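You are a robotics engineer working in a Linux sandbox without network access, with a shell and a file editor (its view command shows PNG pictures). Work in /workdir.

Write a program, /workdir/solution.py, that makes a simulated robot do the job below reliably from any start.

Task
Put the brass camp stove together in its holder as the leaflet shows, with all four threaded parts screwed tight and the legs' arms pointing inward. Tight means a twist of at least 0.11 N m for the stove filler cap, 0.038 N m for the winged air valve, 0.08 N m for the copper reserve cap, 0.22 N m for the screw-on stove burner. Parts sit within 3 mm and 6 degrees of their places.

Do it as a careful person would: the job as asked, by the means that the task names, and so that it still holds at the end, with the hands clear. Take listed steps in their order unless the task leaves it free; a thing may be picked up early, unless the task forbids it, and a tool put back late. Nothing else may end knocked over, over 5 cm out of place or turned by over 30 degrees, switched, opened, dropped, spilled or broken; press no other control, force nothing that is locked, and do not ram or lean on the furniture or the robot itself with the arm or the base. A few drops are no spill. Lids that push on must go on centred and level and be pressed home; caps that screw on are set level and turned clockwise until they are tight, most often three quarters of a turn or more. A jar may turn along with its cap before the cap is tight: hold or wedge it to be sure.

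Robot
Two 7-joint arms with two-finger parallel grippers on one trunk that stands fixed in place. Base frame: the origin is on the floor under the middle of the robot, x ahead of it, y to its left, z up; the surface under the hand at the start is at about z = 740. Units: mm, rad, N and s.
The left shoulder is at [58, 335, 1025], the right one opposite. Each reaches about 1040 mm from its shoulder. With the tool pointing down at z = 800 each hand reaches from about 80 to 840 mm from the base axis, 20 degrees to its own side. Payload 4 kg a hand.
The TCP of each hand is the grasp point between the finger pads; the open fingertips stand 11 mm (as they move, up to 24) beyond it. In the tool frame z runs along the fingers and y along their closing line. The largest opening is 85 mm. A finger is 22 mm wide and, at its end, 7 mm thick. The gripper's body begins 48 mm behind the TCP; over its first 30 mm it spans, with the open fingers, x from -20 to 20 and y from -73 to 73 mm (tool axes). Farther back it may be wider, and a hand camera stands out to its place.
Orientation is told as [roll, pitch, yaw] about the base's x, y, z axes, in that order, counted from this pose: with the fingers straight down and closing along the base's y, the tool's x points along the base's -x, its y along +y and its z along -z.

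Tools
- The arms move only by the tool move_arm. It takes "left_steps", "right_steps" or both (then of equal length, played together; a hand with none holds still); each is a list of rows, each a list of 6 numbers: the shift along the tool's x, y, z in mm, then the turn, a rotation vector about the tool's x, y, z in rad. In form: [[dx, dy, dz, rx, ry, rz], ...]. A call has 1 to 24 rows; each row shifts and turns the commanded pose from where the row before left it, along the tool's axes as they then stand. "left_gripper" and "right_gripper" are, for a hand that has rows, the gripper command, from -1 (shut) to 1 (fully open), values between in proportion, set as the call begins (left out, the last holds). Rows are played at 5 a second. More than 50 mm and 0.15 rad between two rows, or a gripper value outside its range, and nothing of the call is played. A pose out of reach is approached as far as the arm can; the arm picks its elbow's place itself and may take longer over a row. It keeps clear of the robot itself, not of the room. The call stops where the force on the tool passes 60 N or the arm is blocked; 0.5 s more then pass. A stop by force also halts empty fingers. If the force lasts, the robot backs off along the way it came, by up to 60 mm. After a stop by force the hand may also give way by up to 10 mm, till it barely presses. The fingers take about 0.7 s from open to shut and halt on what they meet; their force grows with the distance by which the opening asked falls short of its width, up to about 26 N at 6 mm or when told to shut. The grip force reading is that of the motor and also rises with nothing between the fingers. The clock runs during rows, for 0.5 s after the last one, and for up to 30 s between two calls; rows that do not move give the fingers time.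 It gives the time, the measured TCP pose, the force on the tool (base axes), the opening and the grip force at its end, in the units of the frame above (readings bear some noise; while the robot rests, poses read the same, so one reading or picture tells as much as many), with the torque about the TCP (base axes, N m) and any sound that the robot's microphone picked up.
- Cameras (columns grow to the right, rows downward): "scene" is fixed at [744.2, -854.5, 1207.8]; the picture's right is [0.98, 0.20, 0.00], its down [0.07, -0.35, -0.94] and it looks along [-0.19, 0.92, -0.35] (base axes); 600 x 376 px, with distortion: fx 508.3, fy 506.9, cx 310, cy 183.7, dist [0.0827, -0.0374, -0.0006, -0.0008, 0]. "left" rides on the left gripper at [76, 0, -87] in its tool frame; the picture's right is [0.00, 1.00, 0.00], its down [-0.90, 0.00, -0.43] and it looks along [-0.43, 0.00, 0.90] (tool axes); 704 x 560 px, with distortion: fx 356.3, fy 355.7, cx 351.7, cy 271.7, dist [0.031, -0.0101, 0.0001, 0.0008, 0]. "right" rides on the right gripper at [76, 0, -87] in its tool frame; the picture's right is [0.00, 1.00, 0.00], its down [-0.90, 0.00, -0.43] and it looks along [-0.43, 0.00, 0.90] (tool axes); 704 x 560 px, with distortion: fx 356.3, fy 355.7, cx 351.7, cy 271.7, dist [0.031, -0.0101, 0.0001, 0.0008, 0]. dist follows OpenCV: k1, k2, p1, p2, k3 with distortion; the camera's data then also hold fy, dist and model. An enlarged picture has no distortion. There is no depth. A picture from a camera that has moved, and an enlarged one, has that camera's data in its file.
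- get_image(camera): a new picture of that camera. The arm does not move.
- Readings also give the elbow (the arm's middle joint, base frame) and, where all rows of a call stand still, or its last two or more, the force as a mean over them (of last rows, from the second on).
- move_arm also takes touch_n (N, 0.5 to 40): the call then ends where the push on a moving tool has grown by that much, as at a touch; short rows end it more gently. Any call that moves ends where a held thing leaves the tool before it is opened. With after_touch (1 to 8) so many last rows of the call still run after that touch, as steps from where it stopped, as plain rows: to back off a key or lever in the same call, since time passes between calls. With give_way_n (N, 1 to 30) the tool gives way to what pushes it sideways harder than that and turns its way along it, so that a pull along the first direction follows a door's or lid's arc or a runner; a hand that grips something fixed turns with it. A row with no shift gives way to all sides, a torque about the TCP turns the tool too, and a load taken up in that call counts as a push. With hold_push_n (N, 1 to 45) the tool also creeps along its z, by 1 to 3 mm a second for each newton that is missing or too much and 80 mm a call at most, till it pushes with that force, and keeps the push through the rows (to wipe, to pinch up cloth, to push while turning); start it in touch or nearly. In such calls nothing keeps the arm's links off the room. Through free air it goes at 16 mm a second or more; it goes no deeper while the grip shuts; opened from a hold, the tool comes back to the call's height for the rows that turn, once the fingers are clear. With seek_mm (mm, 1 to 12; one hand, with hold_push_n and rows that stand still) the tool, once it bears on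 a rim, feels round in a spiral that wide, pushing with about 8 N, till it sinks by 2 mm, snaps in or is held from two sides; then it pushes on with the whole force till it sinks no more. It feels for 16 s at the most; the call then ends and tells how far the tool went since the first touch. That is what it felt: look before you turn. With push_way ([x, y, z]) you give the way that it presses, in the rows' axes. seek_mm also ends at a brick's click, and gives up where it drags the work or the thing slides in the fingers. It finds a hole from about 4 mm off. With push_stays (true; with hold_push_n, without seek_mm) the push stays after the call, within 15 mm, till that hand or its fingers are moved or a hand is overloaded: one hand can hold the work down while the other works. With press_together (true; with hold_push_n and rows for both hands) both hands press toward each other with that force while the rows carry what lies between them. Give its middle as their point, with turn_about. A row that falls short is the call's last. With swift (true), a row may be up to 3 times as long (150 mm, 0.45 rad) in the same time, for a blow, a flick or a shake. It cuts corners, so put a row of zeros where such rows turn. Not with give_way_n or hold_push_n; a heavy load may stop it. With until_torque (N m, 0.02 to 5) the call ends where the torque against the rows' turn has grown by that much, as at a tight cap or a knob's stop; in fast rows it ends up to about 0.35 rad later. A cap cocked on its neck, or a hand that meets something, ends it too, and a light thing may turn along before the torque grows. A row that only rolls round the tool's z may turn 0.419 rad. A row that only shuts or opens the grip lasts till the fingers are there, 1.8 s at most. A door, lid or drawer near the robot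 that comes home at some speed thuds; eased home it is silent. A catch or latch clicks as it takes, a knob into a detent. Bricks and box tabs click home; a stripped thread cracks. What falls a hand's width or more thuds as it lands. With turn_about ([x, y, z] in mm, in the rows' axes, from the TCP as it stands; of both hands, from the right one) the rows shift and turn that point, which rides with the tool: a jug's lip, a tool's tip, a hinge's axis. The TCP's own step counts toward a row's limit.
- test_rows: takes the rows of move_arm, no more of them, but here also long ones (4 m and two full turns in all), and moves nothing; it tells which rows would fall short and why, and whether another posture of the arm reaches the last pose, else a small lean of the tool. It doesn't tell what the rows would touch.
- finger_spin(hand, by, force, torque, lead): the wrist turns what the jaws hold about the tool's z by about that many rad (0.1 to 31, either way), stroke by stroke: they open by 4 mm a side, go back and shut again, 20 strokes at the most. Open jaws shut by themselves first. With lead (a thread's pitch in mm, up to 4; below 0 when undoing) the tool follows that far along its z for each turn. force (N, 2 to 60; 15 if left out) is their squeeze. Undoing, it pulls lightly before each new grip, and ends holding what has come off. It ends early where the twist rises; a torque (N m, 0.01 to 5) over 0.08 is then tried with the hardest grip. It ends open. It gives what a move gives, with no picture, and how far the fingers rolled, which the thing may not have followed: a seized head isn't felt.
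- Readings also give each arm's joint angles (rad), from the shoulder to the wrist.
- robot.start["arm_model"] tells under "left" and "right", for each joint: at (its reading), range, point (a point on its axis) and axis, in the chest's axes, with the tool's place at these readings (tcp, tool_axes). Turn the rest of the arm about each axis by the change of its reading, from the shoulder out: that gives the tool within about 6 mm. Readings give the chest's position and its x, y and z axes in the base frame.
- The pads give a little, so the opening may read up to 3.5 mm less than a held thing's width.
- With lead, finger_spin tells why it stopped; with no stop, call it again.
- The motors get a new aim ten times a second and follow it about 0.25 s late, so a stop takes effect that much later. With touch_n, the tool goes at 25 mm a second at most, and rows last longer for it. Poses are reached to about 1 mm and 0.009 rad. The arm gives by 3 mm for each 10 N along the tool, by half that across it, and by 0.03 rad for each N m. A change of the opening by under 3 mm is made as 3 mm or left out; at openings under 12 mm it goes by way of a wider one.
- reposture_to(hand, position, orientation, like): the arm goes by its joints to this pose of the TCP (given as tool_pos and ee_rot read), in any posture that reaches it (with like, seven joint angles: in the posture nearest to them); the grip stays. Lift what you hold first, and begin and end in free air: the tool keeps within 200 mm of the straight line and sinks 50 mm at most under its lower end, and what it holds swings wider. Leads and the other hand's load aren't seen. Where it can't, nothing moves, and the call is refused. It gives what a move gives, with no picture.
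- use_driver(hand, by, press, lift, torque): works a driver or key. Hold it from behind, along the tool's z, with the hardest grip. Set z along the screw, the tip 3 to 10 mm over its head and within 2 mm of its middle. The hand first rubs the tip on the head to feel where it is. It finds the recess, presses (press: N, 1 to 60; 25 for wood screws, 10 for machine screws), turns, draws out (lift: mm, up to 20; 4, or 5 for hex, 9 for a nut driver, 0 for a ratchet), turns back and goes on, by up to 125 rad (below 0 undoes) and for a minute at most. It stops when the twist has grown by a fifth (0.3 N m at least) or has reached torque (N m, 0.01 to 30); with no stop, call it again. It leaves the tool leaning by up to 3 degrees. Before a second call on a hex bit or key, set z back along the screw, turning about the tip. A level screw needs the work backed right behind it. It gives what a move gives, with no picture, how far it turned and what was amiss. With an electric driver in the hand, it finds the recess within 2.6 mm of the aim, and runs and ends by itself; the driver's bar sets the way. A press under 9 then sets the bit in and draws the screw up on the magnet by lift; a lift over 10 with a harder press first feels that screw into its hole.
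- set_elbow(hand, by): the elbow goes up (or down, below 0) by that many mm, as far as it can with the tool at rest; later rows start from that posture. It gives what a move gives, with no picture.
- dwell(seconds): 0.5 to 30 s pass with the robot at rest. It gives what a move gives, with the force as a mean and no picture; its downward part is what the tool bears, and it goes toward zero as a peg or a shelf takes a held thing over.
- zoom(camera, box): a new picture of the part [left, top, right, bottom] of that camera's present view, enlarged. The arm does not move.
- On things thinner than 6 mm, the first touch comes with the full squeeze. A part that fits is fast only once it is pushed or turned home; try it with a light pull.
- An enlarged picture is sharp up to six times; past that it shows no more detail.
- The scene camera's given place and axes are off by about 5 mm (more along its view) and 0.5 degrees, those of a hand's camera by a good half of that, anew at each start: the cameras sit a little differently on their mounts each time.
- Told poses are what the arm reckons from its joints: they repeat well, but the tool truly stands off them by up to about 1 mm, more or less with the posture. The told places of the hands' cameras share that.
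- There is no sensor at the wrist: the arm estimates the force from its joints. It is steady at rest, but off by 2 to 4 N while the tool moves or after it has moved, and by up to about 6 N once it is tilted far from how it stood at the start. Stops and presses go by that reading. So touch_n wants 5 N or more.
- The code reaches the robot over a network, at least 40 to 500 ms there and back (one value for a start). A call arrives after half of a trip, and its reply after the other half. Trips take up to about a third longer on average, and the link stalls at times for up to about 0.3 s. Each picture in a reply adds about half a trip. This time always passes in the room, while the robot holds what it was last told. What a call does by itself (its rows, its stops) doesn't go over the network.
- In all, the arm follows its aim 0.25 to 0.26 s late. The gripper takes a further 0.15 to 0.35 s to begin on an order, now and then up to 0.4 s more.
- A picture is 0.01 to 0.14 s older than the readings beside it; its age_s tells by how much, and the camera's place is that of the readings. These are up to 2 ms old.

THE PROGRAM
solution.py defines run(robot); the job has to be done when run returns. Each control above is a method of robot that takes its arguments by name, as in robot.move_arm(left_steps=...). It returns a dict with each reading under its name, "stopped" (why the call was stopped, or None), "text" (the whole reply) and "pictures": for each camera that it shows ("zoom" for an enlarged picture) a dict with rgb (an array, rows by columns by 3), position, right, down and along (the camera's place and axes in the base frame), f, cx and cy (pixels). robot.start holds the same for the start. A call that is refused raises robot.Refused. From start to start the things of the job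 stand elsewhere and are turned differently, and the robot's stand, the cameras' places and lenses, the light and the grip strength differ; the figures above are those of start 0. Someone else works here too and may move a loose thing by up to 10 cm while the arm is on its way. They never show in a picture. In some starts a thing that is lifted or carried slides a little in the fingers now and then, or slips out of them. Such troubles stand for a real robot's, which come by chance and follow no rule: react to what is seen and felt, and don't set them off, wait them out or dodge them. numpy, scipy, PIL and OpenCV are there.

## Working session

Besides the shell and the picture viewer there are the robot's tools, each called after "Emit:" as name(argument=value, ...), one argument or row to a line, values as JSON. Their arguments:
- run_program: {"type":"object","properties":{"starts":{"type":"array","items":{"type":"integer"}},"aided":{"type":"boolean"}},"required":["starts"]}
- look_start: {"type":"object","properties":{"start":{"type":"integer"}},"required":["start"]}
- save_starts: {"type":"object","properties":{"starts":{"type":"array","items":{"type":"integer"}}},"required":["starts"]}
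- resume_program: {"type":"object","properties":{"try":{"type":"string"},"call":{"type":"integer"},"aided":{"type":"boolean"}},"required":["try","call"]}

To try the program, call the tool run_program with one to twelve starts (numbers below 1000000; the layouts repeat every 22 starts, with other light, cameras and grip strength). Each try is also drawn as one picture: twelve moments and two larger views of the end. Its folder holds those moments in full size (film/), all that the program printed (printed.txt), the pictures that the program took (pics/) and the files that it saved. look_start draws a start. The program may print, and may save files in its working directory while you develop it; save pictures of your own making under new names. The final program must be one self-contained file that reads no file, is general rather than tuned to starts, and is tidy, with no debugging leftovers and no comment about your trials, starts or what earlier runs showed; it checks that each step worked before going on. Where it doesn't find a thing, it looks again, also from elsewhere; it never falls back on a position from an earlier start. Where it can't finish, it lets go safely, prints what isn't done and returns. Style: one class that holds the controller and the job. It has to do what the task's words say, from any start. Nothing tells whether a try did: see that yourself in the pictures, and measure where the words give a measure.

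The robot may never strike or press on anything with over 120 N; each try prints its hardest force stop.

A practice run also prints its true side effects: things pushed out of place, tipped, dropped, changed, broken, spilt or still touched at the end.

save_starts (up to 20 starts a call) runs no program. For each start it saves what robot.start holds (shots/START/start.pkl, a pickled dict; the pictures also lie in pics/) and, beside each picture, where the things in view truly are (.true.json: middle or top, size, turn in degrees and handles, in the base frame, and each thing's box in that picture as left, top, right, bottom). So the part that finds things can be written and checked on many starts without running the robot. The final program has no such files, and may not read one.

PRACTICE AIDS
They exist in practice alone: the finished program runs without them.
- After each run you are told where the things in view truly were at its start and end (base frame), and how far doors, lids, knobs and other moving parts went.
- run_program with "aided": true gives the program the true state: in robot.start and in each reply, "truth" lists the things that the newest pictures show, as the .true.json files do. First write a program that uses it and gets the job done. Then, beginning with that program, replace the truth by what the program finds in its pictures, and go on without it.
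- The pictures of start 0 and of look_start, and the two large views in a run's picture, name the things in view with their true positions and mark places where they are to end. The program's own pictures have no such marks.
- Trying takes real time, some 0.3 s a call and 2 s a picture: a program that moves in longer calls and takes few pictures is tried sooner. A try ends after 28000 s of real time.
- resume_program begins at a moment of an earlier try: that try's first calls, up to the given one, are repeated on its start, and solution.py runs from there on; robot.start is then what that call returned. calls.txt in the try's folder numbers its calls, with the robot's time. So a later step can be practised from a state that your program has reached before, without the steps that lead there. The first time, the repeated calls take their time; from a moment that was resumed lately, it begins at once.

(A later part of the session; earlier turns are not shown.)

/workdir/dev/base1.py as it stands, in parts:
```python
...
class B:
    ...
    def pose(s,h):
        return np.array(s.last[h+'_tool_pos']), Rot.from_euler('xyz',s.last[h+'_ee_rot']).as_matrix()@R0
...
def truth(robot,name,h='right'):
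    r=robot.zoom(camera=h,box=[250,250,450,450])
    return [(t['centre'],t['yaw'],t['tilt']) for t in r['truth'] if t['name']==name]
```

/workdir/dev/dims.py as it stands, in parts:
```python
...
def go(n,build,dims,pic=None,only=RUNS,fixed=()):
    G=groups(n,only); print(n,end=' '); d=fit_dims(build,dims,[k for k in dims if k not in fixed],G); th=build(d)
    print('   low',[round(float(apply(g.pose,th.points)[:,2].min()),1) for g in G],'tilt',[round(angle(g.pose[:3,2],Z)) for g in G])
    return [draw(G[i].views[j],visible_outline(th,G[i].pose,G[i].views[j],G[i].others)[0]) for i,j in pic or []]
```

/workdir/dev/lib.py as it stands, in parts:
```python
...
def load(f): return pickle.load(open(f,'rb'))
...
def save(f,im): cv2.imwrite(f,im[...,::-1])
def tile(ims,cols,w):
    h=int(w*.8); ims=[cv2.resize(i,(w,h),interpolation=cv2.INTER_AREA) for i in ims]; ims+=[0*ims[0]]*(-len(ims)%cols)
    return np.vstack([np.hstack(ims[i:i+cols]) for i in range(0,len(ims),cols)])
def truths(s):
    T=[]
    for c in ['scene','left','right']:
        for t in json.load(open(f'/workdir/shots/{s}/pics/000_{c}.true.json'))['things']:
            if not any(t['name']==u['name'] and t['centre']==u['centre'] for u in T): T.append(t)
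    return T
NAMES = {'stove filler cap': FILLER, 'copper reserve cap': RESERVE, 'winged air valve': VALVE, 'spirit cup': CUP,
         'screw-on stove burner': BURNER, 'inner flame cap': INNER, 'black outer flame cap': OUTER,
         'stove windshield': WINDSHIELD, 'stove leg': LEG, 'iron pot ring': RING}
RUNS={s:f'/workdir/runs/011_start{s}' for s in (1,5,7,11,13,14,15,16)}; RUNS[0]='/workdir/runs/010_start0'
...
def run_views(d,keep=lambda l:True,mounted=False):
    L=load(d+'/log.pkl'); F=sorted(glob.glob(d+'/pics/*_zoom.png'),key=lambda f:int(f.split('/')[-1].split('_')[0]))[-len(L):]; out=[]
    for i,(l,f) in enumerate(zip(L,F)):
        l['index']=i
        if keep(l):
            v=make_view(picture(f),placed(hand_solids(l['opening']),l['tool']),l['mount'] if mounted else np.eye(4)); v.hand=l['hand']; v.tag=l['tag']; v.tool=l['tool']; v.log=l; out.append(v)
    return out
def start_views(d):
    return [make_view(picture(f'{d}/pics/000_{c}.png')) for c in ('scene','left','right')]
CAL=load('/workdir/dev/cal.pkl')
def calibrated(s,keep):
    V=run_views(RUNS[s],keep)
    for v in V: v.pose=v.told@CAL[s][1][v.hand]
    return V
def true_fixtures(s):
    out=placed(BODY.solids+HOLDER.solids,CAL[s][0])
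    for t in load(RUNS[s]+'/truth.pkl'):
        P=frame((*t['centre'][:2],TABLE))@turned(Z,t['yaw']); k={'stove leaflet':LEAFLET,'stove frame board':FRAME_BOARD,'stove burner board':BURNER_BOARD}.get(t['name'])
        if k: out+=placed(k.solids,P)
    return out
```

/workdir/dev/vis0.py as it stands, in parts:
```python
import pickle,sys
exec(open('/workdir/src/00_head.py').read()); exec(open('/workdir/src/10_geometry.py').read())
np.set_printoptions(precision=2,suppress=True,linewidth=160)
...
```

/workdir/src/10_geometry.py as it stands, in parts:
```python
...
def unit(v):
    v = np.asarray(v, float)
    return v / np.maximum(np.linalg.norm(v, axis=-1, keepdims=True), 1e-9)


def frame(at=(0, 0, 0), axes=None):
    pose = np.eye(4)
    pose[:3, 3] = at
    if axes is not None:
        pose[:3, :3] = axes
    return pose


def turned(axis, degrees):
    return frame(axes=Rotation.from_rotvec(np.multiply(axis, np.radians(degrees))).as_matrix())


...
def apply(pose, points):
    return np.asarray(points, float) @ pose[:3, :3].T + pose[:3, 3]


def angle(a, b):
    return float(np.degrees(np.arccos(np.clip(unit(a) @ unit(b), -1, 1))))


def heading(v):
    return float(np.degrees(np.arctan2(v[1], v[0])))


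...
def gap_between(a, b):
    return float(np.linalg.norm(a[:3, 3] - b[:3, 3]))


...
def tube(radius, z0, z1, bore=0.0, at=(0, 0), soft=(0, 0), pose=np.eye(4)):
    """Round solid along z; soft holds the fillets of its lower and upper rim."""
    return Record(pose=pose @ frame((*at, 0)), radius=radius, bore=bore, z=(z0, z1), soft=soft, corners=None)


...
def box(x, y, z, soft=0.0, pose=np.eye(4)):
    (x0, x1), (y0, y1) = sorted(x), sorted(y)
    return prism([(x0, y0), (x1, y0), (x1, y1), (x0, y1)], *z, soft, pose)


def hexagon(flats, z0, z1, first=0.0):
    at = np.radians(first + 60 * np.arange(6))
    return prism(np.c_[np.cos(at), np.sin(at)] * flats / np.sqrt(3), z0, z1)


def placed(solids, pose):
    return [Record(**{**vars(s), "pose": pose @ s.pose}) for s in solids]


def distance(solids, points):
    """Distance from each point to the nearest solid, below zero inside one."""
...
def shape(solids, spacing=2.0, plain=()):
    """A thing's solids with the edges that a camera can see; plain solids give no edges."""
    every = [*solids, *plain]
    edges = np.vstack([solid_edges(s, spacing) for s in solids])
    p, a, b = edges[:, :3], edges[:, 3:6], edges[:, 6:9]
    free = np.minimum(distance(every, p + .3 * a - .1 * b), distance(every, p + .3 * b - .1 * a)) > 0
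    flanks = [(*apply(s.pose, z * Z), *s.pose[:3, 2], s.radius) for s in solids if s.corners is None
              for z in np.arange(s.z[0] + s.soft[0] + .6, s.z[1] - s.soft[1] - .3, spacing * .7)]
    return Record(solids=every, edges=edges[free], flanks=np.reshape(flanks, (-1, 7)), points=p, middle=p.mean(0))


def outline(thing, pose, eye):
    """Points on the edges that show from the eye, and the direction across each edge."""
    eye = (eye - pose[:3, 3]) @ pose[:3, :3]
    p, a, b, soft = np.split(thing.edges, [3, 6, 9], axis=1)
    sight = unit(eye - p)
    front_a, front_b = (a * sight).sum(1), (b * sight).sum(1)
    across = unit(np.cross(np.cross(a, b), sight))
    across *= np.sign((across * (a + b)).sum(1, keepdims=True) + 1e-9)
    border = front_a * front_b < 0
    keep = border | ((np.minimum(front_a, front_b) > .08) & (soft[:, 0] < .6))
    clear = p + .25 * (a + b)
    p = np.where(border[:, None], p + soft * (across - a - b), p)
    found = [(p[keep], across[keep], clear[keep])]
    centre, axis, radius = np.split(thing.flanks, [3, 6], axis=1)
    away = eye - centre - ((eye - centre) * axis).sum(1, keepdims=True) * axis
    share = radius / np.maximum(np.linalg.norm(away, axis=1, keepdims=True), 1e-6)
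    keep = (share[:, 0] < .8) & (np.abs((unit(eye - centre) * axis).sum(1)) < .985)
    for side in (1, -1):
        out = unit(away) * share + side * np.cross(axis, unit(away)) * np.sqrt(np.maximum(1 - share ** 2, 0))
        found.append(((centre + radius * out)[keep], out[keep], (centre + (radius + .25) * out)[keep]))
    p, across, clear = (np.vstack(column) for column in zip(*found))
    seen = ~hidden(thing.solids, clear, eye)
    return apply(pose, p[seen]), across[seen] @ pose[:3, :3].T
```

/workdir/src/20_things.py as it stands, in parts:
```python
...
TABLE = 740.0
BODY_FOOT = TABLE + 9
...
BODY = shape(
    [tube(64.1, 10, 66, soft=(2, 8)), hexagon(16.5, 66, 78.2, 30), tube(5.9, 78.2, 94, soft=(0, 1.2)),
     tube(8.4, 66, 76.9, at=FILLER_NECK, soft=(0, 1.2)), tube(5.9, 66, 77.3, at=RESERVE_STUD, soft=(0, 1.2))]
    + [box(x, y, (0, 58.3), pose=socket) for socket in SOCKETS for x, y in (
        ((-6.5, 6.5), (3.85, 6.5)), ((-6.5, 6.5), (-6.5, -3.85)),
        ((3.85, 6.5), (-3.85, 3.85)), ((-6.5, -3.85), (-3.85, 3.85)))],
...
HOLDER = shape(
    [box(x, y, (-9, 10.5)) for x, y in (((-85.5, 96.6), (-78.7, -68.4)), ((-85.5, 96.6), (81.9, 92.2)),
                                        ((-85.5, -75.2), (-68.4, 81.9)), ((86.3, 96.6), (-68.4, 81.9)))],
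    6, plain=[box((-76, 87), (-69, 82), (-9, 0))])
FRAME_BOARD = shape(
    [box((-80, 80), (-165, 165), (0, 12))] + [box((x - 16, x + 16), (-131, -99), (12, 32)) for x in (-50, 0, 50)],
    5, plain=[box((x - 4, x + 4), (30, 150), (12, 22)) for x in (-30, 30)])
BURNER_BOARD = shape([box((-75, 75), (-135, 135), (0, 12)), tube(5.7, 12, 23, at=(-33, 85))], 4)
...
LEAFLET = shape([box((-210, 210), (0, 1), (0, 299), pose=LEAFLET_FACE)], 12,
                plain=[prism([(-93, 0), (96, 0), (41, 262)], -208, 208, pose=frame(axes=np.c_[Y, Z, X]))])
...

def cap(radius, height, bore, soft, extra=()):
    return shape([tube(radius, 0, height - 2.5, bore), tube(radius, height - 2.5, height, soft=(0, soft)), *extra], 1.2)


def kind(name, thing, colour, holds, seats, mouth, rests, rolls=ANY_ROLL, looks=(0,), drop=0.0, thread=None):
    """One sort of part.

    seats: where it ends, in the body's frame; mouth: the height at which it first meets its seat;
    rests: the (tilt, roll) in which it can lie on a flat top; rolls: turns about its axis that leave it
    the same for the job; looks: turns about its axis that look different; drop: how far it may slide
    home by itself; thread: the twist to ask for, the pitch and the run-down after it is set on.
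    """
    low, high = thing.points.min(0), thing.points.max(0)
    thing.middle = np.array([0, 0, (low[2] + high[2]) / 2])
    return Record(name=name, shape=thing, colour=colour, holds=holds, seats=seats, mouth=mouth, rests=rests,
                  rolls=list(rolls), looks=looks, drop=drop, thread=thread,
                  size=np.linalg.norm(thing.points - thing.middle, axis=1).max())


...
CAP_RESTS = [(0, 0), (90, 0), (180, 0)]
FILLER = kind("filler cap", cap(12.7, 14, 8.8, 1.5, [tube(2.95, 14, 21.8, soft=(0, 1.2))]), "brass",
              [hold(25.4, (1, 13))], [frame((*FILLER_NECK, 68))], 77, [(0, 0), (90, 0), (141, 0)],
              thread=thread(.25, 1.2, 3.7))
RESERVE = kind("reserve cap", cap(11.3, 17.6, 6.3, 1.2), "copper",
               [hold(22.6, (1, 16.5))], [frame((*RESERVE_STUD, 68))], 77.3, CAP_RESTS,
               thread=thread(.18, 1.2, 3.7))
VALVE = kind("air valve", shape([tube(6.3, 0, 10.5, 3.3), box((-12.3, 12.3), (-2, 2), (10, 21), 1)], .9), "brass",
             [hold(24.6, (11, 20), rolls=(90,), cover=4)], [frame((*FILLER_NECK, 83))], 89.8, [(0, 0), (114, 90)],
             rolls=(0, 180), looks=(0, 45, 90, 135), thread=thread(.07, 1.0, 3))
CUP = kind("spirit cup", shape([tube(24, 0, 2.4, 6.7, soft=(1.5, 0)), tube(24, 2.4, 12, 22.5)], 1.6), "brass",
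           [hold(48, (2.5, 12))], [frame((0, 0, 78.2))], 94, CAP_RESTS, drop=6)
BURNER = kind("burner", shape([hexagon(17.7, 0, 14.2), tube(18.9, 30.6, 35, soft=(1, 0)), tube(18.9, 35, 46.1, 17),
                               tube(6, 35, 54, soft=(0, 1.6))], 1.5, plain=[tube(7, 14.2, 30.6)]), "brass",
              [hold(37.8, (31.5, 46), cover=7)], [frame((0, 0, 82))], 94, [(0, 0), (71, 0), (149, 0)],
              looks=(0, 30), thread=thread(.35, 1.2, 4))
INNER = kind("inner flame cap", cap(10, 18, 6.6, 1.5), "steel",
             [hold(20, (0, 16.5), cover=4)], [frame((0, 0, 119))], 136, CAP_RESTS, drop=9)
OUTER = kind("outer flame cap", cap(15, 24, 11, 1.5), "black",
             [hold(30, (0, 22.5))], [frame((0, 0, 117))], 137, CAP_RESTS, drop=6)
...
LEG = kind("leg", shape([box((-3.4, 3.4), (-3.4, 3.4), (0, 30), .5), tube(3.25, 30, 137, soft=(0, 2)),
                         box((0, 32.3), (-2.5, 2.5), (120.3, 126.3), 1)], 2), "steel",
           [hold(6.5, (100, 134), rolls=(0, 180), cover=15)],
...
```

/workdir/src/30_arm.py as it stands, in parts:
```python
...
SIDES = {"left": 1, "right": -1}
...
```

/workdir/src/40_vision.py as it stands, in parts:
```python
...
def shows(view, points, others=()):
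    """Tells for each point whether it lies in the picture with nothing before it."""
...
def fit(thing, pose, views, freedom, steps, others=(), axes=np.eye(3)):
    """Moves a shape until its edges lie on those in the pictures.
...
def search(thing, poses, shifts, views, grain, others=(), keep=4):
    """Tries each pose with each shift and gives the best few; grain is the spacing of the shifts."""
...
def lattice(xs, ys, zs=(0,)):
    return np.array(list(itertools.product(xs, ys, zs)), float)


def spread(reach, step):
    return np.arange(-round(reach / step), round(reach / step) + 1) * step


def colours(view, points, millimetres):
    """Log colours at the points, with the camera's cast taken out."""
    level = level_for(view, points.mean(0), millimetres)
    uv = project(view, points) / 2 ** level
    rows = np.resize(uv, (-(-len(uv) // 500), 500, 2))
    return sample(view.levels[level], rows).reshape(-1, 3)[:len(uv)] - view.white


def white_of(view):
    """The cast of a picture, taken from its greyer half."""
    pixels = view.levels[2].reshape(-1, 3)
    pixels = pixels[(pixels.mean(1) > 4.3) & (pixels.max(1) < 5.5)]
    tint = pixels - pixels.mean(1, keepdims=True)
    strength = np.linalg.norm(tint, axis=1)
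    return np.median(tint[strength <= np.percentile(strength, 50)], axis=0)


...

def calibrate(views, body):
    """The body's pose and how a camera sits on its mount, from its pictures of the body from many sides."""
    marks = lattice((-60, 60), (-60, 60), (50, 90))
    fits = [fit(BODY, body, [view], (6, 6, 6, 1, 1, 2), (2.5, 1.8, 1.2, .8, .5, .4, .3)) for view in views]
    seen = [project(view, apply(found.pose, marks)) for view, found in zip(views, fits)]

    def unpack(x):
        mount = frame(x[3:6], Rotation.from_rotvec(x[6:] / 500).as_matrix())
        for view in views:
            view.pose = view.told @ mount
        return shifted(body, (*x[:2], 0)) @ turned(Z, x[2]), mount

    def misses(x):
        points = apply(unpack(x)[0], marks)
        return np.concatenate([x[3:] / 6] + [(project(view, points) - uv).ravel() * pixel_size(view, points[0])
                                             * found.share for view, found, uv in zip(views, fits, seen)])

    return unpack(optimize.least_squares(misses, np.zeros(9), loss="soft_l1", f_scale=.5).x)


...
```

View /tmp/a.png

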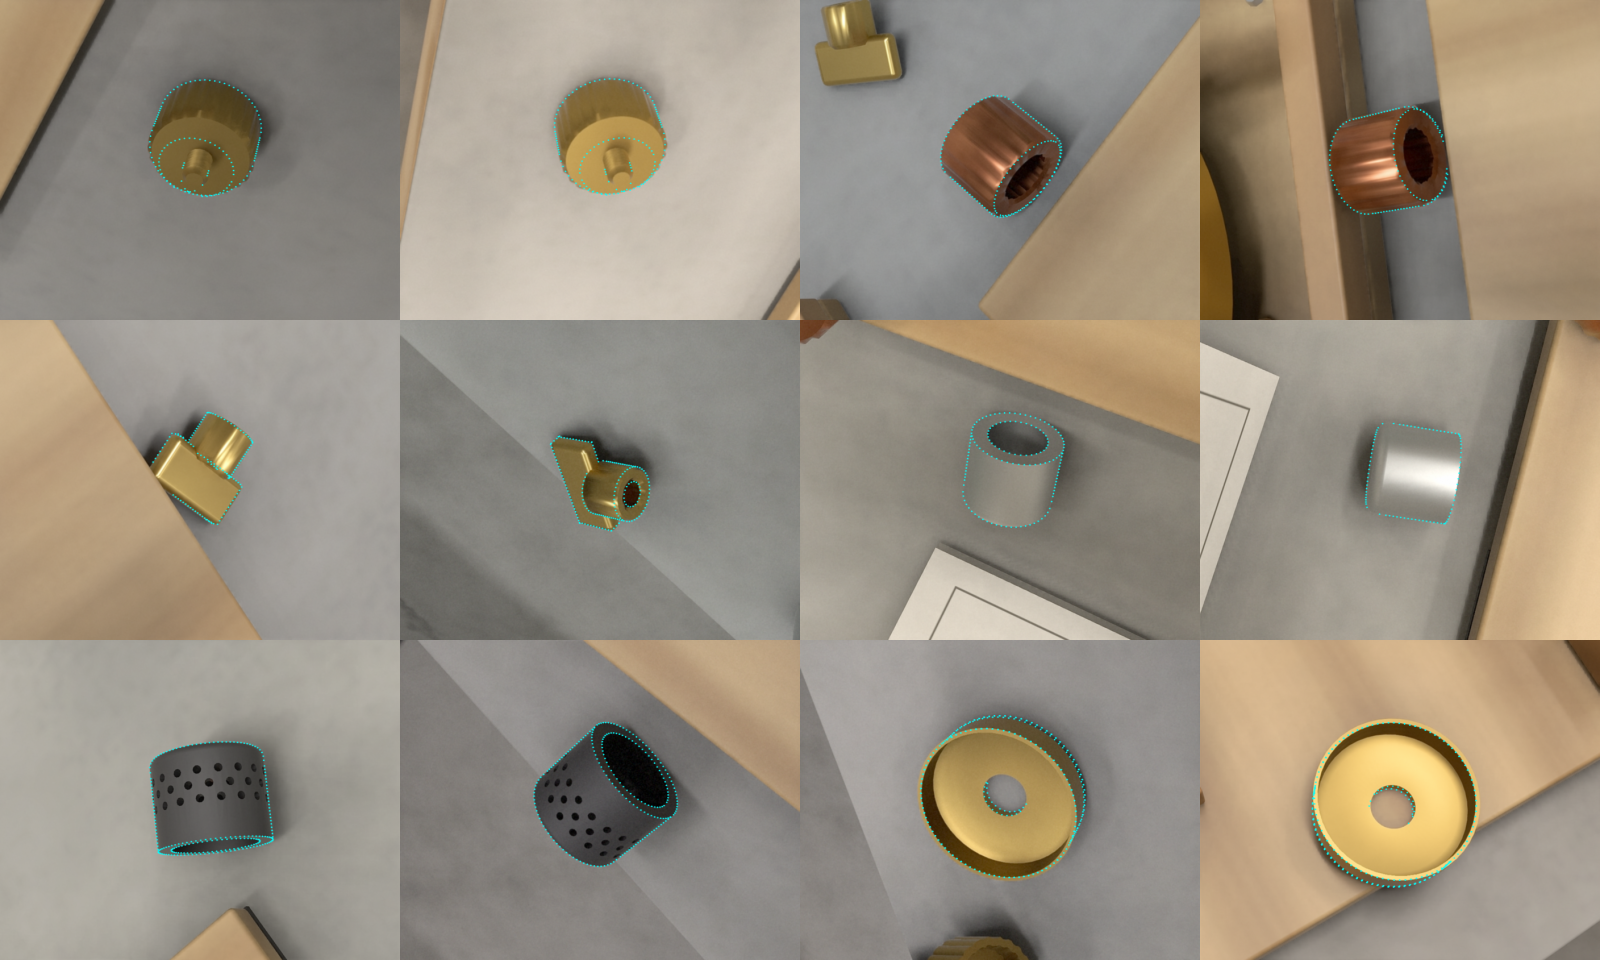

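```bash
cd /workdir; python3 - <<'E'
s=open('src/10_geometry.py').read()
s=s.replace("(soft[:, 0] < .6))","(soft[:, 0] < 2.5))").replace("p = np.where(border[:, None], p + soft * (across - a - b), p)","p = p + soft * (np.where(border[:, None], across, unit(a + b)) - a - b)")
open('src/10_geometry.py','w').write(s)
E
cat > /tmp/t8.py <<'E'
exec(open('/workdir/dev/dims.py').read())
I=[]
I+=go('stove filler cap',lambda d:shape([tube(d['R'],0,d['h'],8.8,soft=(d['s0'],d['s'])),tube(d['rs'],d['h'],d['H'],soft=(0,d['ss']))],1.2,plain=[tube(9,11,d['h'])]),dict(R=12.6,s0=.8,s=1.2,h=14,rs=2.95,H=21.8,ss=.8),[(3,1)],fixed=['s0','s','ss'])
I+=go('copper reserve cap',lambda d:shape([tube(d['R'],0,14,d['b'],soft=(d['s0'],0)),tube(d['R'],14,d['h'],soft=(0,d['s']))],1.2),dict(R=11.3,s0=.8,s=1.2,h=17.6,b=6.5),[(0,1)],fixed=['s0','s'])
I+=go('spirit cup',lambda d:shape([tube(d['R'],0,d['f'],d['b'],soft=(d['s'],0)),tube(d['R'],d['f'],d['H'],d['ri'])],1.6),dict(R=24,f=2.4,b=6.7,s=1.5,H=12,ri=22.5),[(0,1)],fixed=['s','ri','R'])
I+=go('screw-on stove burner',lambda d:shape([hexagon(d['F'],0,d['h']),tube(d['R'],d['z0'],d['z1'],soft=(1,0)),tube(d['R'],d['z1'],d['z2'],d['ri']),tube(d['r'],d['z1'],d['H'],soft=(0,1.6))],1.5,plain=[tube(7,d['h'],d['z0'])]),dict(F=17.7,h=14.2,R=18.9,z0=30.6,z1=35,z2=46.1,ri=17,r=6,H=54),[(0,0),(1,1),(4,2),(5,1)],fixed=['z1'])
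I+=go('stove windshield',lambda d:shape([tube(d['R'],0,d['H'],d['R']-d['w'])],2.5),dict(R=29,H=70,w=1.5),[(1,1),(4,1)],fixed=['w'],only=[1,5,14,16,13,15,0])
I+=go('stove leg',lambda d:shape([tube(d['r'],30,d['H'],soft=(0,2)),box((-3.4,3.4),(-3.4,3.4),(0,30),.5),box((0,d['L']),(-d['w'],d['w']),(d['z0'],d['z1']),1)],2),dict(r=3.25,H=137,L=32.3,w=2.5,z0=120.3,z1=126.3),[(0,0),(2,1),(1,1)],only=[1,5,13,15,0],fixed=['H'])
save('/tmp/a.png',tile(I,4,400))
E
python3 /tmp/t8.py
```

```text
stove filler cap {'R': 12.0, 'h': 15.52, 'rs': 2.95, 'H': 24.42} hit 0.75 res 0.069
   low [738.6, 739.4, 740.8, 739.4, 739.0, 739.3, 751.1, 738.7, 738.9] tilt [1, 2, 2, 2, 1, 2, 1, 1, 0]
copper reserve cap {'R': 10.91, 'h': 18.57, 'b': 7.05} hit 0.8 res 0.081
   low [739.8, 740.1, 739.6, 740.9, 739.3, 740.6, 751.4, 739.0, 751.7] tilt [91, 2, 2, 2, 1, 89, 2, 1, 3]
spirit cup {'f': 2.91, 'b': 6.74, 'H': 11.91} hit 0.9 res 0.082
   low [740.6, 752.5, 740.2, 753.2, 753.1, 740.6, 741.2, 741.0, 740.6] tilt [0, 0, 0, 0, 0, 0, 0, 0, 0]
screw-on stove burner {'F': 17.68, 'h': 14.04, 'R': 18.91, 'z0': 30.66, 'z2': 45.95, 'ri': 16.27, 'r': 5.93, 'H': 53.86} hit 0.84 res 0.061
   low [740.3, 740.2, 739.8, 737.1, 740.6, 739.4, 739.8, 740.1, 740.7] tilt [71, 71, 71, 71, 73, 71, 71, 71, 72]
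stove windshield {'R': 28.91, 'H': 69.98} hit 0.89 res 0.065
   low [751.9, 740.4, 752.7, 752.6, 740.5, 740.7, 752.3] tilt [0, 180, 180, 0, 168, 162, 0]
stove leg {'r': 3.24, 'L': 31.8, 'w': 2.57, 'z0': 119.56, 'z1': 125.95} hit 0.91 res 0.043
   low [750.4, 751.0, 751.4, 750.5, 751.5] tilt [2, 2, 3, 2, 2]
```

View /tmp/a.png

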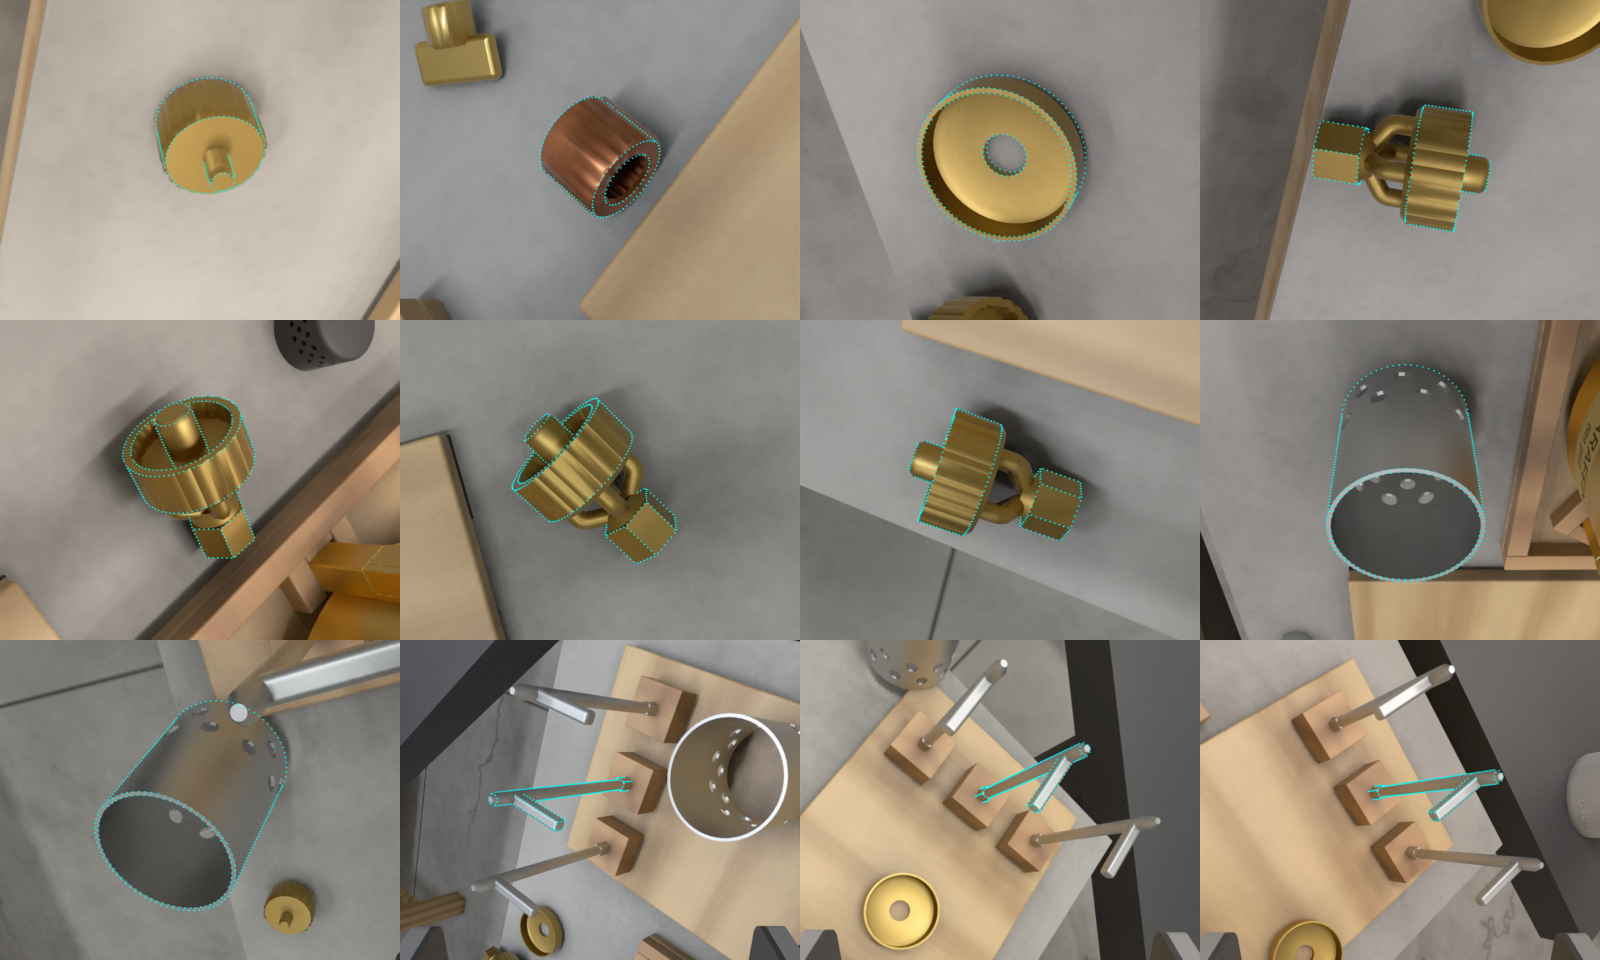

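```bash
cd /workdir; python3 - <<'E'
s=open('src/10_geometry.py').read()
s=s.replace("(soft[:, 0] < 2.5))","(soft[:, 0] < .6))").replace("p = p + soft * (np.where(border[:, None], across, unit(a + b)) - a - b)","p = np.where(border[:, None], p + soft * (across - a - b), p)")
s=s.replace('''    return Record(solids=every, edges=edges[free], flanks=np.reshape(flanks, (-1, 7)), points=p, middle=p.mean(0))''',
'''    filling = np.random.default_rng(0).uniform(p.min(0), p.max(0), (9000, 3))
    return Record(solids=every, edges=edges[free], flanks=np.reshape(flanks, (-1, 7)), points=p, middle=p.mean(0),
                  core=filling[distance(every, filling) < 0][:40])''')
open('src/10_geometry.py','w').write(s)
s=open('src/20_things.py').read()
old=s[s.index('def cap('):s.index('def kind(')]
s=s.replace(old,'''def cap(radius, height, bore, bevel, extra=()):
    return shape([tube(radius, 0, height - .9, bore, soft=(0, .8)), tube(radius - bevel, height - 3, height), *extra],
                 1.2)


''')
s=s.replace("cap(12.7, 14, 8.8, 1.5, [tube(2.95, 14, 21.8, soft=(0, 1.2))])","cap(12.5, 14, 8.8, .8, [tube(2.95, 14, 21.8, soft=(0, .8))])")
s=s.replace("cap(11.3, 17.6, 6.3, 1.2)","cap(11.2, 17.8, 6.6, .8)").replace("cap(10, 18, 6.6, 1.5)","cap(10.15, 17.6, 6.6, .7)").replace("cap(15, 24, 11, 1.5)","cap(14.75, 23.5, 11.4, .8)")
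s=s.replace("tube(6.3, 0, 10.5, 3.3), box((-12.3, 12.3), (-2, 2), (10, 21), 1)","tube(6.4, 0, 9.8, 3), box((-12.3, 12.3), (-2.1, 2.1), (8.8, 20.5), 1.7)")
s=s.replace("tube(24, 0, 2.4, 6.7, soft=(1.5, 0)), tube(24, 2.4, 12, 22.5)","tube(24, 0, 3.3, 6.7, soft=(2.4, 0)), tube(24, 3.3, 12.4, 22.5)")
s=s.replace("tube(18.9, 35, 46.1, 17)","tube(18.9, 35, 46, 16.3)").replace("box((0, 32.3), (-2.5, 2.5), (120.3, 126.3), 1)","box((0, 31.8), (-2.5, 2.5), (119.8, 126), .5)")
open('src/20_things.py','w').write(s)
E
cat > /tmp/t8.py <<'E'
exec(open('/workdir/dev/dims.py').read())
for n,R,H,b,e,ex in (('stove filler cap',12.5,14,8.8,.8,1),('copper reserve cap',11.2,17.8,6.6,.8,0),('inner flame cap',10.15,17.6,6.6,.7,0),('black outer flame cap',14.75,23.5,11.4,.8,0)):
    go(n,lambda d:cap(d['R'],d['H'],d['b'],d['e'],[tube(2.95,d['H'],d['T'],soft=(0,.8))][:ex]),dict(R=R,H=H,b=b,e=e,T=21.8))
E
python3 /tmp/t8.py
cat > /tmp/t9.py <<'E'
exec(open('/workdir/dev/lib.py').read())
POSES=load('dev/poses.pkl'); D={}
for s in RUNS:
    V=calibrated(s,lambda l:l['tag']=='over'); O=true_fixtures(s); body=CAL[s][0]
    things={n:(k.shape.core,POSES[s,n]) for n,k in NAMES.items()}
    things['body']=(BODY.core,body); things['holder']=(HOLDER.core,body)
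    things['table']=(lattice(range(-100,300,20),(-130,-110,120,130),[-9]),body)
    for t in load(RUNS[s]+'/truth.pkl'):
        k={'stove leaflet':LEAFLET,'stove frame board':FRAME_BOARD,'stove burner board':BURNER_BOARD}.get(t['name'])
        if k: things[t['name']]=(k.core,frame((*t['centre'][:2],TABLE))@turned(Z,t['yaw']))
    out=[]
    for h in SIDES:
        W=[v for v in V if v.hand==h]; w=np.median([white_of(v) for v in W],0); P=apply(body,things['table'][0])
        tb=np.median(np.vstack([colours(v,P,2)[shows(v,P,O[:0])] for v in W]),0); out.append((w.round(2).tolist(),(tb-tb.mean()).round(2).tolist(),round(float(tb.mean()),2)))
        for v in W:
            v.white=tb
            for n,(c,p) in things.items():
                P=apply(p,c); D.setdefault(n,[]).append(colours(v,P,1.5)[shows(v,P)])
    print(s,out)
for n,c in D.items():
    c=np.vstack(c); f=np.c_[c[:,0]-c[:,1],c[:,1]-c[:,2],c.mean(1)]; q=np.percentile(f,[8,50,92],axis=0).T
    print(f'{n:22s} red',q[0],'yel',q[1],'light',q[2],'y-r',np.percentile(f[:,1]-1.5*f[:,0],[8,50,92]))
E
python3 /tmp/t9.py | sed 's/0\.\([0-9][0-9]\)[0-9]*/.\1/g'
```

```text
stove filler cap {'R': 12.62, 'H': 13.71, 'b': 8.8, 'e': 0.98, 'T': 23.22} hit 0.87 res 0.058
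   low [740.8, 740.7, 741.5, 741.1, 740.5, 740.6, 752.4, 740.6, 740.4] tilt [0, 1, 1, 0, 0, 0, 1, 0, 1]
copper reserve cap {'R': 11.3, 'H': 17.86, 'b': 7.19, 'e': 0.94, 'T': 21.8} hit 0.87 res 0.066
   low [740.7, 740.4, 739.4, 741.5, 740.5, 740.0, 752.1, 740.4, 751.9] tilt [90, 0, 0, 1, 1, 87, 0, 0, 1]
inner flame cap {'R': 10.18, 'H': 17.64, 'b': 6.66, 'e': 0.85, 'T': 21.8} hit 0.8 res 0.059
   low [752.1, 740.0, 752.6, 752.1, 739.9, 740.0, 740.1, 740.1, 740.0] tilt [1, 1, 0, 1, 1, 1, 1, 0, 90]
black outer flame cap {'R': 14.76, 'H': 23.4, 'b': 11.45, 'e': 0.71, 'T': 21.8} hit 0.88 res 0.054
   low [740.4, 740.0, 740.3, 739.5, 740.4, 740.0, 752.0, 740.0, 739.3] tilt [90, 1, 1, 1, 28, 1, 0, 29, 89]
1 [([0.0, 0.0, -0.0], [.01, -0.0, -.01], 5.0), ([.02, -0.0, -.02], [.04, 0.0, -.04], 4.96)]
5 [([.07, 0.0, -.07], [.09, .02, -.11], 4.9), ([.02, 0.0, -.03], [.08, 0.0, -.09], 4.82)]
7 [([.07, .01, -.09], [.13, .02, -.15], 5.08), ([.07, .01, -.10], [.13, .02, -.15], 5.09)]
11 [([.09, .00, -.10], [0.1, .02, -.12], 5.37), ([.07, .00, -.09], [.09, .02, -.11], 5.22)]
13 [([.05, .00, -.05], [.05, .01, -.07], 4.99), ([.01, .00, -.02], [.05, .01, -.06], 4.87)]
14 [([.03, .00, -.05], [.04, .01, -.04], 5.0), ([.00, .00, -.01], [.03, .01, -.04], 4.92)]
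15 [([.03, .00, -.03], [.04, .01, -.05], 5.02), ([0.0, .00, -.00], [.07, .05, -.13], 4.95)]
16 [([.02, 0.0, -.02], [.03, .01, -.04], 4.98), ([.03, .00, -.05], [.09, .03, -.12], 4.9)]
0 [([.05, .01, -.07], [0.1, .04, -.14], 4.98), ([.03, .00, -.05], [.12, .05, -.16], 5.01)]
stove filler cap       red [.08 .16 0.2 ] yel [.26 .48 .58] light [-.81 -.46  .02] y-r [0.1  .24 .34]
copper reserve cap     red [.19 .45 .52] yel [0.1  .31 .39] light [-1.01 -.63 -.03] y-r [-.46 -.37 -.15]
winged air valve       red [.04 .15 0.2 ] yel [.13 .43 .56] light [-.74 -.36  .12] y-r [.03 .21 .31]
spirit cup             red [.08 .17 .24] yel [.26 .53 .63] light [-.81 -.25  .19] y-r [.08 .27 .35]
screw-on stove burner  red [0.1  .17 .23] yel [.21 .52 0.6 ] light [-1.1  -.67 -0.1 ] y-r [.05 .24 .32]
inner flame cap        red [-.08 -.04  .07] yel [-.14 -.06  .09] light [-.44 -.03  .44] y-r [-.08 -.01  .03]
black outer flame cap  red [-.06 -.01  .05] yel [-.19 -.07  .01] light [-1.22 -.79 -.53] y-r [-.13 -.05 -0.  ]
stove windshield       red [-.05  .07  .16] yel [-.08  .07  .24] light [-0.7  -.42  .06] y-r [-.09 -.02  .03]
stove leg              red [-.01  .13  .22] yel [-.06  .13  .25] light [-.56 -.38 -.07] y-r [-.14 -.06  0.  ]
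iron pot ring          red [-.05 -.01  .06] yel [-.13 -.07  .01] light [-1.11 -.79 -.58] y-r [-.11 -.05 -.01]
body                   red [-.03  .17  .32] yel [.27 .53 .64] light [-.72 -.33  .42] y-r [.11 .27 .37]
holder                 red [.07 .19 .27] yel [.15 .29 .58] light [-.74 -.24  .25] y-r [-.13  0.    .33]
table                  red [-.05 -.01  .16] yel [-.09 -.02  .25] light [-.31  0.    .11] y-r [-.08 -.01  .05]
stove frame board      red [-.01  .14  0.2 ] yel [-.07  .19  .27] light [-0.8  -.15  .14] y-r [-.11 -.03  .04]
stove leaflet          red [-.05  .01  0.1 ] yel [-.08 -.01  .21] light [-.58  .21  .46] y-r [-.07 -0.    .08]
stove burner board     red [0.1  .14 .18] yel [.13 .24 .28] light [-.13  .05  .18] y-r [-.07  .01  .07]
```

```bash
cd /workdir; python3 - <<'E'
s=open('src/20_things.py').read()
s=s.replace("bore, soft=(0, .8)), tube(radius - bevel","bore, soft=(.5, .8)), tube(radius - bevel").replace("cap(12.5, 14, 8.8, .8,","cap(12.6, 14, 8.8, .95,").replace("cap(11.2, 17.8, 6.6, .8)","cap(11.3, 18, 6.8, .95)").replace("cap(10.15, 17.6, 6.6, .7)","cap(10.2, 17.8, 6.6, .85)").replace("cap(14.75, 23.5, 11.4, .8)","cap(14.75, 23.6, 11.4, .75)")
s=s.replace("[(0, 0), (114, 90)]","[(114, 90), (0, 0)]").replace("[(0, 0), (71, 0), (149, 0)]","[(71, 0), (0, 0), (149, 0)]")
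open('src/20_things.py','w').write(s)
s=open('src/40_vision.py').read()
a=s.index('def white_of'); b=s.index('def calibrate')
s=s[:a]+'''def greyest(logs):
    """The middle colour of the greyer half of these."""
    strength = np.linalg.norm(logs - logs.mean(1, keepdims=True), axis=1)
    return np.median(logs[strength <= np.median(strength)], axis=0)


def likeness(colour, logs):
    """How well log colours, counted from the table's grey, suit a material: from 0 to 1."""
    def above(value, limit, soft):
        return 1 / (1 + np.exp(np.clip((limit - value) / soft, -30, 30)))

    red, yellow, light = logs[:, 0] - logs[:, 1], logs[:, 1] - logs[:, 2], logs.mean(1)
    gold, warmth = yellow - 1.5 * red, red + yellow
    return {"brass": lambda: above(gold, .12, .025) * above(yellow, .25, .04),
            "copper": lambda: above(-gold, .2, .03) * above(red, .2, .03),
            "black": lambda: above(-light, .45, .06) * above(-warmth, -.15, .04),
            "steel": lambda: above(-abs(gold), -.16, .025) * above(-warmth, -.55, .06),
            "wood": lambda: above(warmth, .22, .04) * above(-abs(gold), -.14, .025),
            "paper": lambda: above(light, .12, .04) * above(-warmth, -.18, .04)}[colour]()


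def vote(colour, points, views, millimetres, others=()):
    """How well each point shows a material in those pictures that see it, and how many do."""
    total, count = np.zeros(len(points)), np.zeros(len(points))
    for view in views:
        seen = shows(view, points, others)
        if seen.any():
            total[seen] += likeness(colour, colours(view, points[seen], millimetres))
            count += seen
    return total, count


def tint(thing, colour, pose, views, others=()):
    """The share of a thing that shows its colour."""
    total, count = vote(colour, apply(pose, thing.core), views, 1, others)
    return total.sum() / (count.sum() + 3)


def peaks(scores, places, apart, count):
    """Indices of the best places that lie so far apart."""
    scores, found = scores.copy(), []
    while len(found) < count and scores.max() > 0:
        found.append(scores.argmax())
        scores[np.linalg.norm(places - places[found[-1]], axis=1) < apart] = 0
    return found


def find_large(thing, colour, base, views, others=()):
    """A thing that stands level with its origin at this height, anywhere before the robot."""
    xs, ys = np.arange(100, 1300, 10.0), np.arange(-650, 650, 10.0)
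    places, maps = lattice(xs, ys), {}
    layers = np.round(thing.core[:, 2] / 25) * 25
    for layer in set(layers):
        total, count = vote(colour, places + Z * (base + layer), views, 6, others)
        maps[layer] = ((total + .15) / (count + .5)).reshape(len(xs), -1)
    scores = []
    for yaw in range(0, 360, 10):
        cells = np.round(apply(turned(Z, yaw), thing.core)[:, :2] / 10).astype(int)
        scores.append(sum(np.roll(maps[layer], -cell, (0, 1)) for layer, cell in zip(layers, cells)).ravel())
    fits, scores = [], np.array(scores)
    for at in peaks(scores.max(0), places, 50, 3):
        yaws = 10 * np.flatnonzero(scores[:, at] > .75 * scores[:, at].max())
        poses = [frame(places[at] + Z * base) @ turned(Z, yaw + more) for yaw in yaws for more in (-2.5, 2.5)]
        for found in search(thing, poses, lattice(spread(40, 4), spread(40, 4)), views, 5, others, 4):
            fits.append(fit(thing, found.pose, views, (12, 12, 0, 0, 0, 6), (4, 3, 2, 1.5, 1.2), others))
    return max(fits, key=lambda found: found.share * tint(thing, colour, found.pose, views, others))


'''+s[b:]
open('src/40_vision.py','w').write(s)
E
cat >> dev/lib.py <<'E'
def whiten(V,body):
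    ring=apply(body,[(r*np.cos(a),r*np.sin(a),-9) for r in (130,160,190) for a in np.arange(0,6.28,.1)])
    for h in set(v.hand for v in V):
        W=[v for v in V if v.hand==h]
        for v in W: v.white=np.zeros(3)
        w=greyest(np.vstack([colours(v,ring,2)[shows(v,ring,placed(BODY.solids[:1],body))] for v in W]))
        for v in W: v.white=w
E
cat > /tmp/t10.py <<'E'
exec(open('/workdir/dev/lib.py').read())
STOVE=shape(BODY.solids[:17]+HOLDER.solids[:4],4); STOVE.core=BODY.core
def err(f,P): return f"{(f.pose-P)[:2,3].round()} {(heading(f.pose[:3,0])-heading(P[:3,0])+180)%360-180:.0f} {f.share:.2f}"
for s,d in RUNS.items():
    T={t['name']:t for t in load(d+'/truth.pkl')}; S=start_views(d)
    for v,h in zip(S,('scene','left','right')): v.hand=h; v.white=greyest(v.levels[3].reshape(-1,3))
    t0=time.time(); a=find_large(STOVE,'brass',BODY_FOOT,S); t1=time.time()
    V=run_views(d,lambda l:l['tag']=='over'); whiten(V+S,a.pose)
    b=find_large(STOVE,'brass',BODY_FOOT,V); print(s,'body',err(a,CAL[s][0]),'|',err(b,CAL[s][0]),round(t1-t0,1),round(time.time()-t1,1),end=' ')
    O=placed(BODY.solids[:1],b.pose)
    for n,k,c in (('stove leaflet',LEAFLET,'paper'),('stove frame board',FRAME_BOARD,'wood'),('stove burner board',BURNER_BOARD,'wood')):
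        t0=time.time(); f=find_large(k,c,TABLE,V+S,O); t=T.get(n) or [t for t in truths(s) if t['name']==n][0]
        print('|',n[6],err(f,frame(t['centre'])@turned(Z,t['yaw'])),f"{tint(k,c,f.pose,V+S,O):.2f} {time.time()-t0:.0f}s",end=' ')
    print()
E
python3 /tmp/t10.py
```

```text
1 body [0. 1.] -0 0.55 | [ 0. -0.] -0 0.66 4.8 11.7 | l [ -0. 133.] 179 0.82 0.43 2s | f [-0. -1.] 1 0.59 0.78 4s | b [1. 0.] 0 0.71 0.93 3s 
5 body [ 1. -0.] 1 0.43 | [-2.  2.] -1 0.45 4.4 12.8 | l [320. 362.] 144 0.39 0.64 3s | f [ -57. -369.] 1 0.36 0.87 5s | b [-6.  0.] -180 0.59 0.94 5s 
7 body [-5. -3.] -0 0.49 | [-4. -3.] 1 0.47 4.7 12.7 | l [17. 70.] 179 0.43 0.56 3s | f [-5. -3.] 180 0.39 0.84 5s | b [-285.  293.] -178 0.41 0.81 5s 
11 body [-1.  4.] -0 0.55 | [-2.  3.] -1 0.65 4.1 12.4 | l [-1.  4.] 0 0.51 0.48 3s | f [-24. -22.] 1 0.35 0.68 5s | b [-306.  224.] -172 0.35 0.73 6s 
13 body [-1.  0.] -0 0.55 | [-0.  0.] 0 0.60 4.6 13.6 | l [1. 0.] -1 0.67 0.54 3s | f [ 298. -220.] 179 0.29 0.87 5s | b [ 1. -1.] 1 0.45 0.92 5s 
14 body [ 2. -2.] -0 0.42 | [ 2. -2.] -0 0.59 3.7 11.0 | l [ 3. -2.] -1 0.51 0.49 3s | f [ 242. -327.] 3 0.31 0.86 6s | b [ 1. -1.] -0 0.46 0.89 5s 
15 body [-5.  1.] -0 0.42 | [-5.  1.] -1 0.50 4.3 12.0 | l [-29. 214.] -69 0.31 0.58 2s | f [ 284. -252.] 178 0.27 0.84 6s | b [-7.  2.] 0 0.46 0.88 5s 
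16 body [1. 1.] 0 0.50 | [1. 2.] 0 0.59 4.3 10.9 | l [293.  -6.] 80 0.42 0.55 3s | f [ 273. -310.] 2 0.27 0.84 5s | b [-2. -2.] -0 0.44 0.89 5s 
0 body [-2.  2.] -0 0.51 | [-2.  2.] 0 0.75 4.5 12.2 | l [11. 88.] -176 0.36 0.47 3s | f [ 204. -197.] -93 0.35 0.88 5s | b [-2.  1.] 0 0.52 0.91 5s 
```

```bash
cd /workdir; python3 - <<'E'
s=open('src/40_vision.py').read()
a=s.index('def find_large'); b=s.index('def calibrate')
s=s[:a]+'''def find_large(thing, colour, base, views, others=(), tries=5):
    """A thing that stands level with its origin at this height, anywhere before the robot."""
    xs, ys = np.arange(100, 1300, 10.0), np.arange(-650, 650, 10.0)
    places, maps = lattice(xs, ys), {}
    layers = np.round(thing.core[:, 2] / 25) * 25
    for layer in set(layers):
        points = places + Z * (base + layer)
        total, count = vote(colour, points, views, 6, others)
        maps[layer] = ((total + .15) / (count + .5) * (distance(others, points) > 0)).reshape(len(xs), -1)
    scores = []
    for yaw in range(0, 360, 10):
        cells = np.round(apply(turned(Z, yaw), thing.core)[:, :2] / 10).astype(int)
        scores.append(sum(np.roll(maps[layer], -cell, (0, 1)) for layer, cell in zip(layers, cells)).ravel())
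    found, scores = [], np.array(scores)
    for at in peaks(scores.max(0), places, 70, tries):
        yaws = 10 * np.argsort(-scores[:, at])[:18]
        poses = [frame(places[at] + Z * base) @ turned(Z, yaw + more) for yaw in yaws for more in (-2.5, 2.5)]
        found += search(thing, poses, lattice(spread(50, 5), spread(50, 5)), views, 6, others, 3)
    fits = [fit(thing, each.pose, views, (12, 12, 0, 0, 0, 6), (4, 3, 2, 1.5, 1.5), others) for each in found]
    for each in fits:
        each.score = each.share * each.count / (each.count + len(thing.edges) / 4) \\
            * tint(thing, colour, each.pose, views, others) ** .5
    return sorted(fits, key=lambda each: -each.score)


'''+s[b:]
open('src/40_vision.py','w').write(s)
E
cat > /tmp/t10.py <<'E'
exec(open('/workdir/dev/lib.py').read())
def err(f,P): return f"{(f.pose-P)[:2,3].round()} {(heading(f.pose[:3,0])-heading(P[:3,0])+180)%360-180:.0f} {f.score:.2f}"
for s,d in RUNS.items():
    T={t['name']:t for t in load(d+'/truth.pkl')}; S=start_views(d)
    for v,h in zip(S,('scene','left','right')): v.hand=h
    V=run_views(d,lambda l:l['tag']=='over'); whiten(V+S,CAL[s][0])
    O=placed(BODY.solids[:1]+HOLDER.solids,CAL[s][0]); print(s,end=' ')
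    for n,k,c in (('stove leaflet',LEAFLET,'paper'),('stove burner board',BURNER_BOARD,'wood'),('stove frame board',FRAME_BOARD,'wood')):
        if k is not LEAFLET: V=calibrated(s,lambda l:l['tag']=='over'); whiten(V,CAL[s][0]); S=[]
        t0=time.time(); F=find_large(k,c,TABLE,V+S,O); t=T.get(n) or [t for t in truths(s) if t['name']==n][0]; P=frame(t['centre'])@turned(Z,t['yaw'])
        nx=[f for f in F if gap_between(f.pose,F[0].pose)>20 or angle(f.pose[:3,0],F[0].pose[:3,0])>10][0]
        print('|',n[6],err(F[0],P),'/',err(nx,P),f"{time.time()-t0:.0f}s",end=' ')
        O=O+placed(k.solids,F[0].pose)
    print()
E
python3 /tmp/t10.py
```

```text
1 | l [1. 2.] -0 0.39 / [54. 98.] 179 0.29 4s | b [2. 1.] -0 0.50 / [2. 1.] 180 0.49 4s | f [2. 0.] 1 0.56 / [ 2. -0.] -179 0.50 5s 
5 | l [-0. -1.] -1 0.33 / [135. 144.] -77 0.22 4s | b [-0. -0.] 0 0.72 / [-0. -0.] -180 0.70 4s | f [-1. -1.] -1 0.55 / [-1. -1.] 179 0.43 5s 
7 | l [17. 71.] 179 0.23 / [64. 31.] -180 0.23 4s | b [-0. -1.] 0 0.70 / [-0. -1.] -180 0.67 4s | f [-0. -1.] -0 0.53 / [-0. -1.] 180 0.49 6s 
11 | l [-1.  4.] 0 0.34 / [ 40. 125.] 179 0.24 4s | b [-4. -0.] 180 0.44 / [-4.  0.] -0 0.43 4s | f [-1. -0.] 1 0.48 / [-1. -1.] -179 0.41 5s 
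13 | l [1. 0.] -1 0.44 / [103.  69.] -136 0.22 5s | b [0. 0.] 0 0.63 / [0. 0.] -180 0.58 4s | f [-1. -1.] 0 0.56 / [-1. -1.] -180 0.48 5s 
14 | l [ 3. -2.] -1 0.35 / [ 31. -30.] -0 0.28 5s | b [0. 0.] -0 0.70 / [0. 0.] 180 0.67 5s | f [-0.  0.] -0 0.61 / [-0.  0.] 180 0.53 6s 
15 | l [-14. 116.] 113 0.23 / [-30. 216.] -69 0.21 5s | b [-0. -0.] 0 0.59 / [-0. -0.] -180 0.55 5s | f [-1. -1.] -0 0.57 / [-1. -1.] 180 0.51 6s 
16 | l [331.   1.] 6 0.20 / [ 350. -109.] 44 0.19 4s | b [ 0. -0.] -0 0.73 / [ 0. -0.] 180 0.68 4s | f [-0. -1.] 0 0.61 / [-0. -1.] -180 0.51 5s 
0 | l [33. 66.] 179 0.24 / [121. 146.] -85 0.22 5s | b [0. 0.] 0 0.70 / [ 0. -0.] -180 0.66 5s | f [ 0. -0.] -0 0.60 / [-0. -0.] 180 0.52 6s 
```

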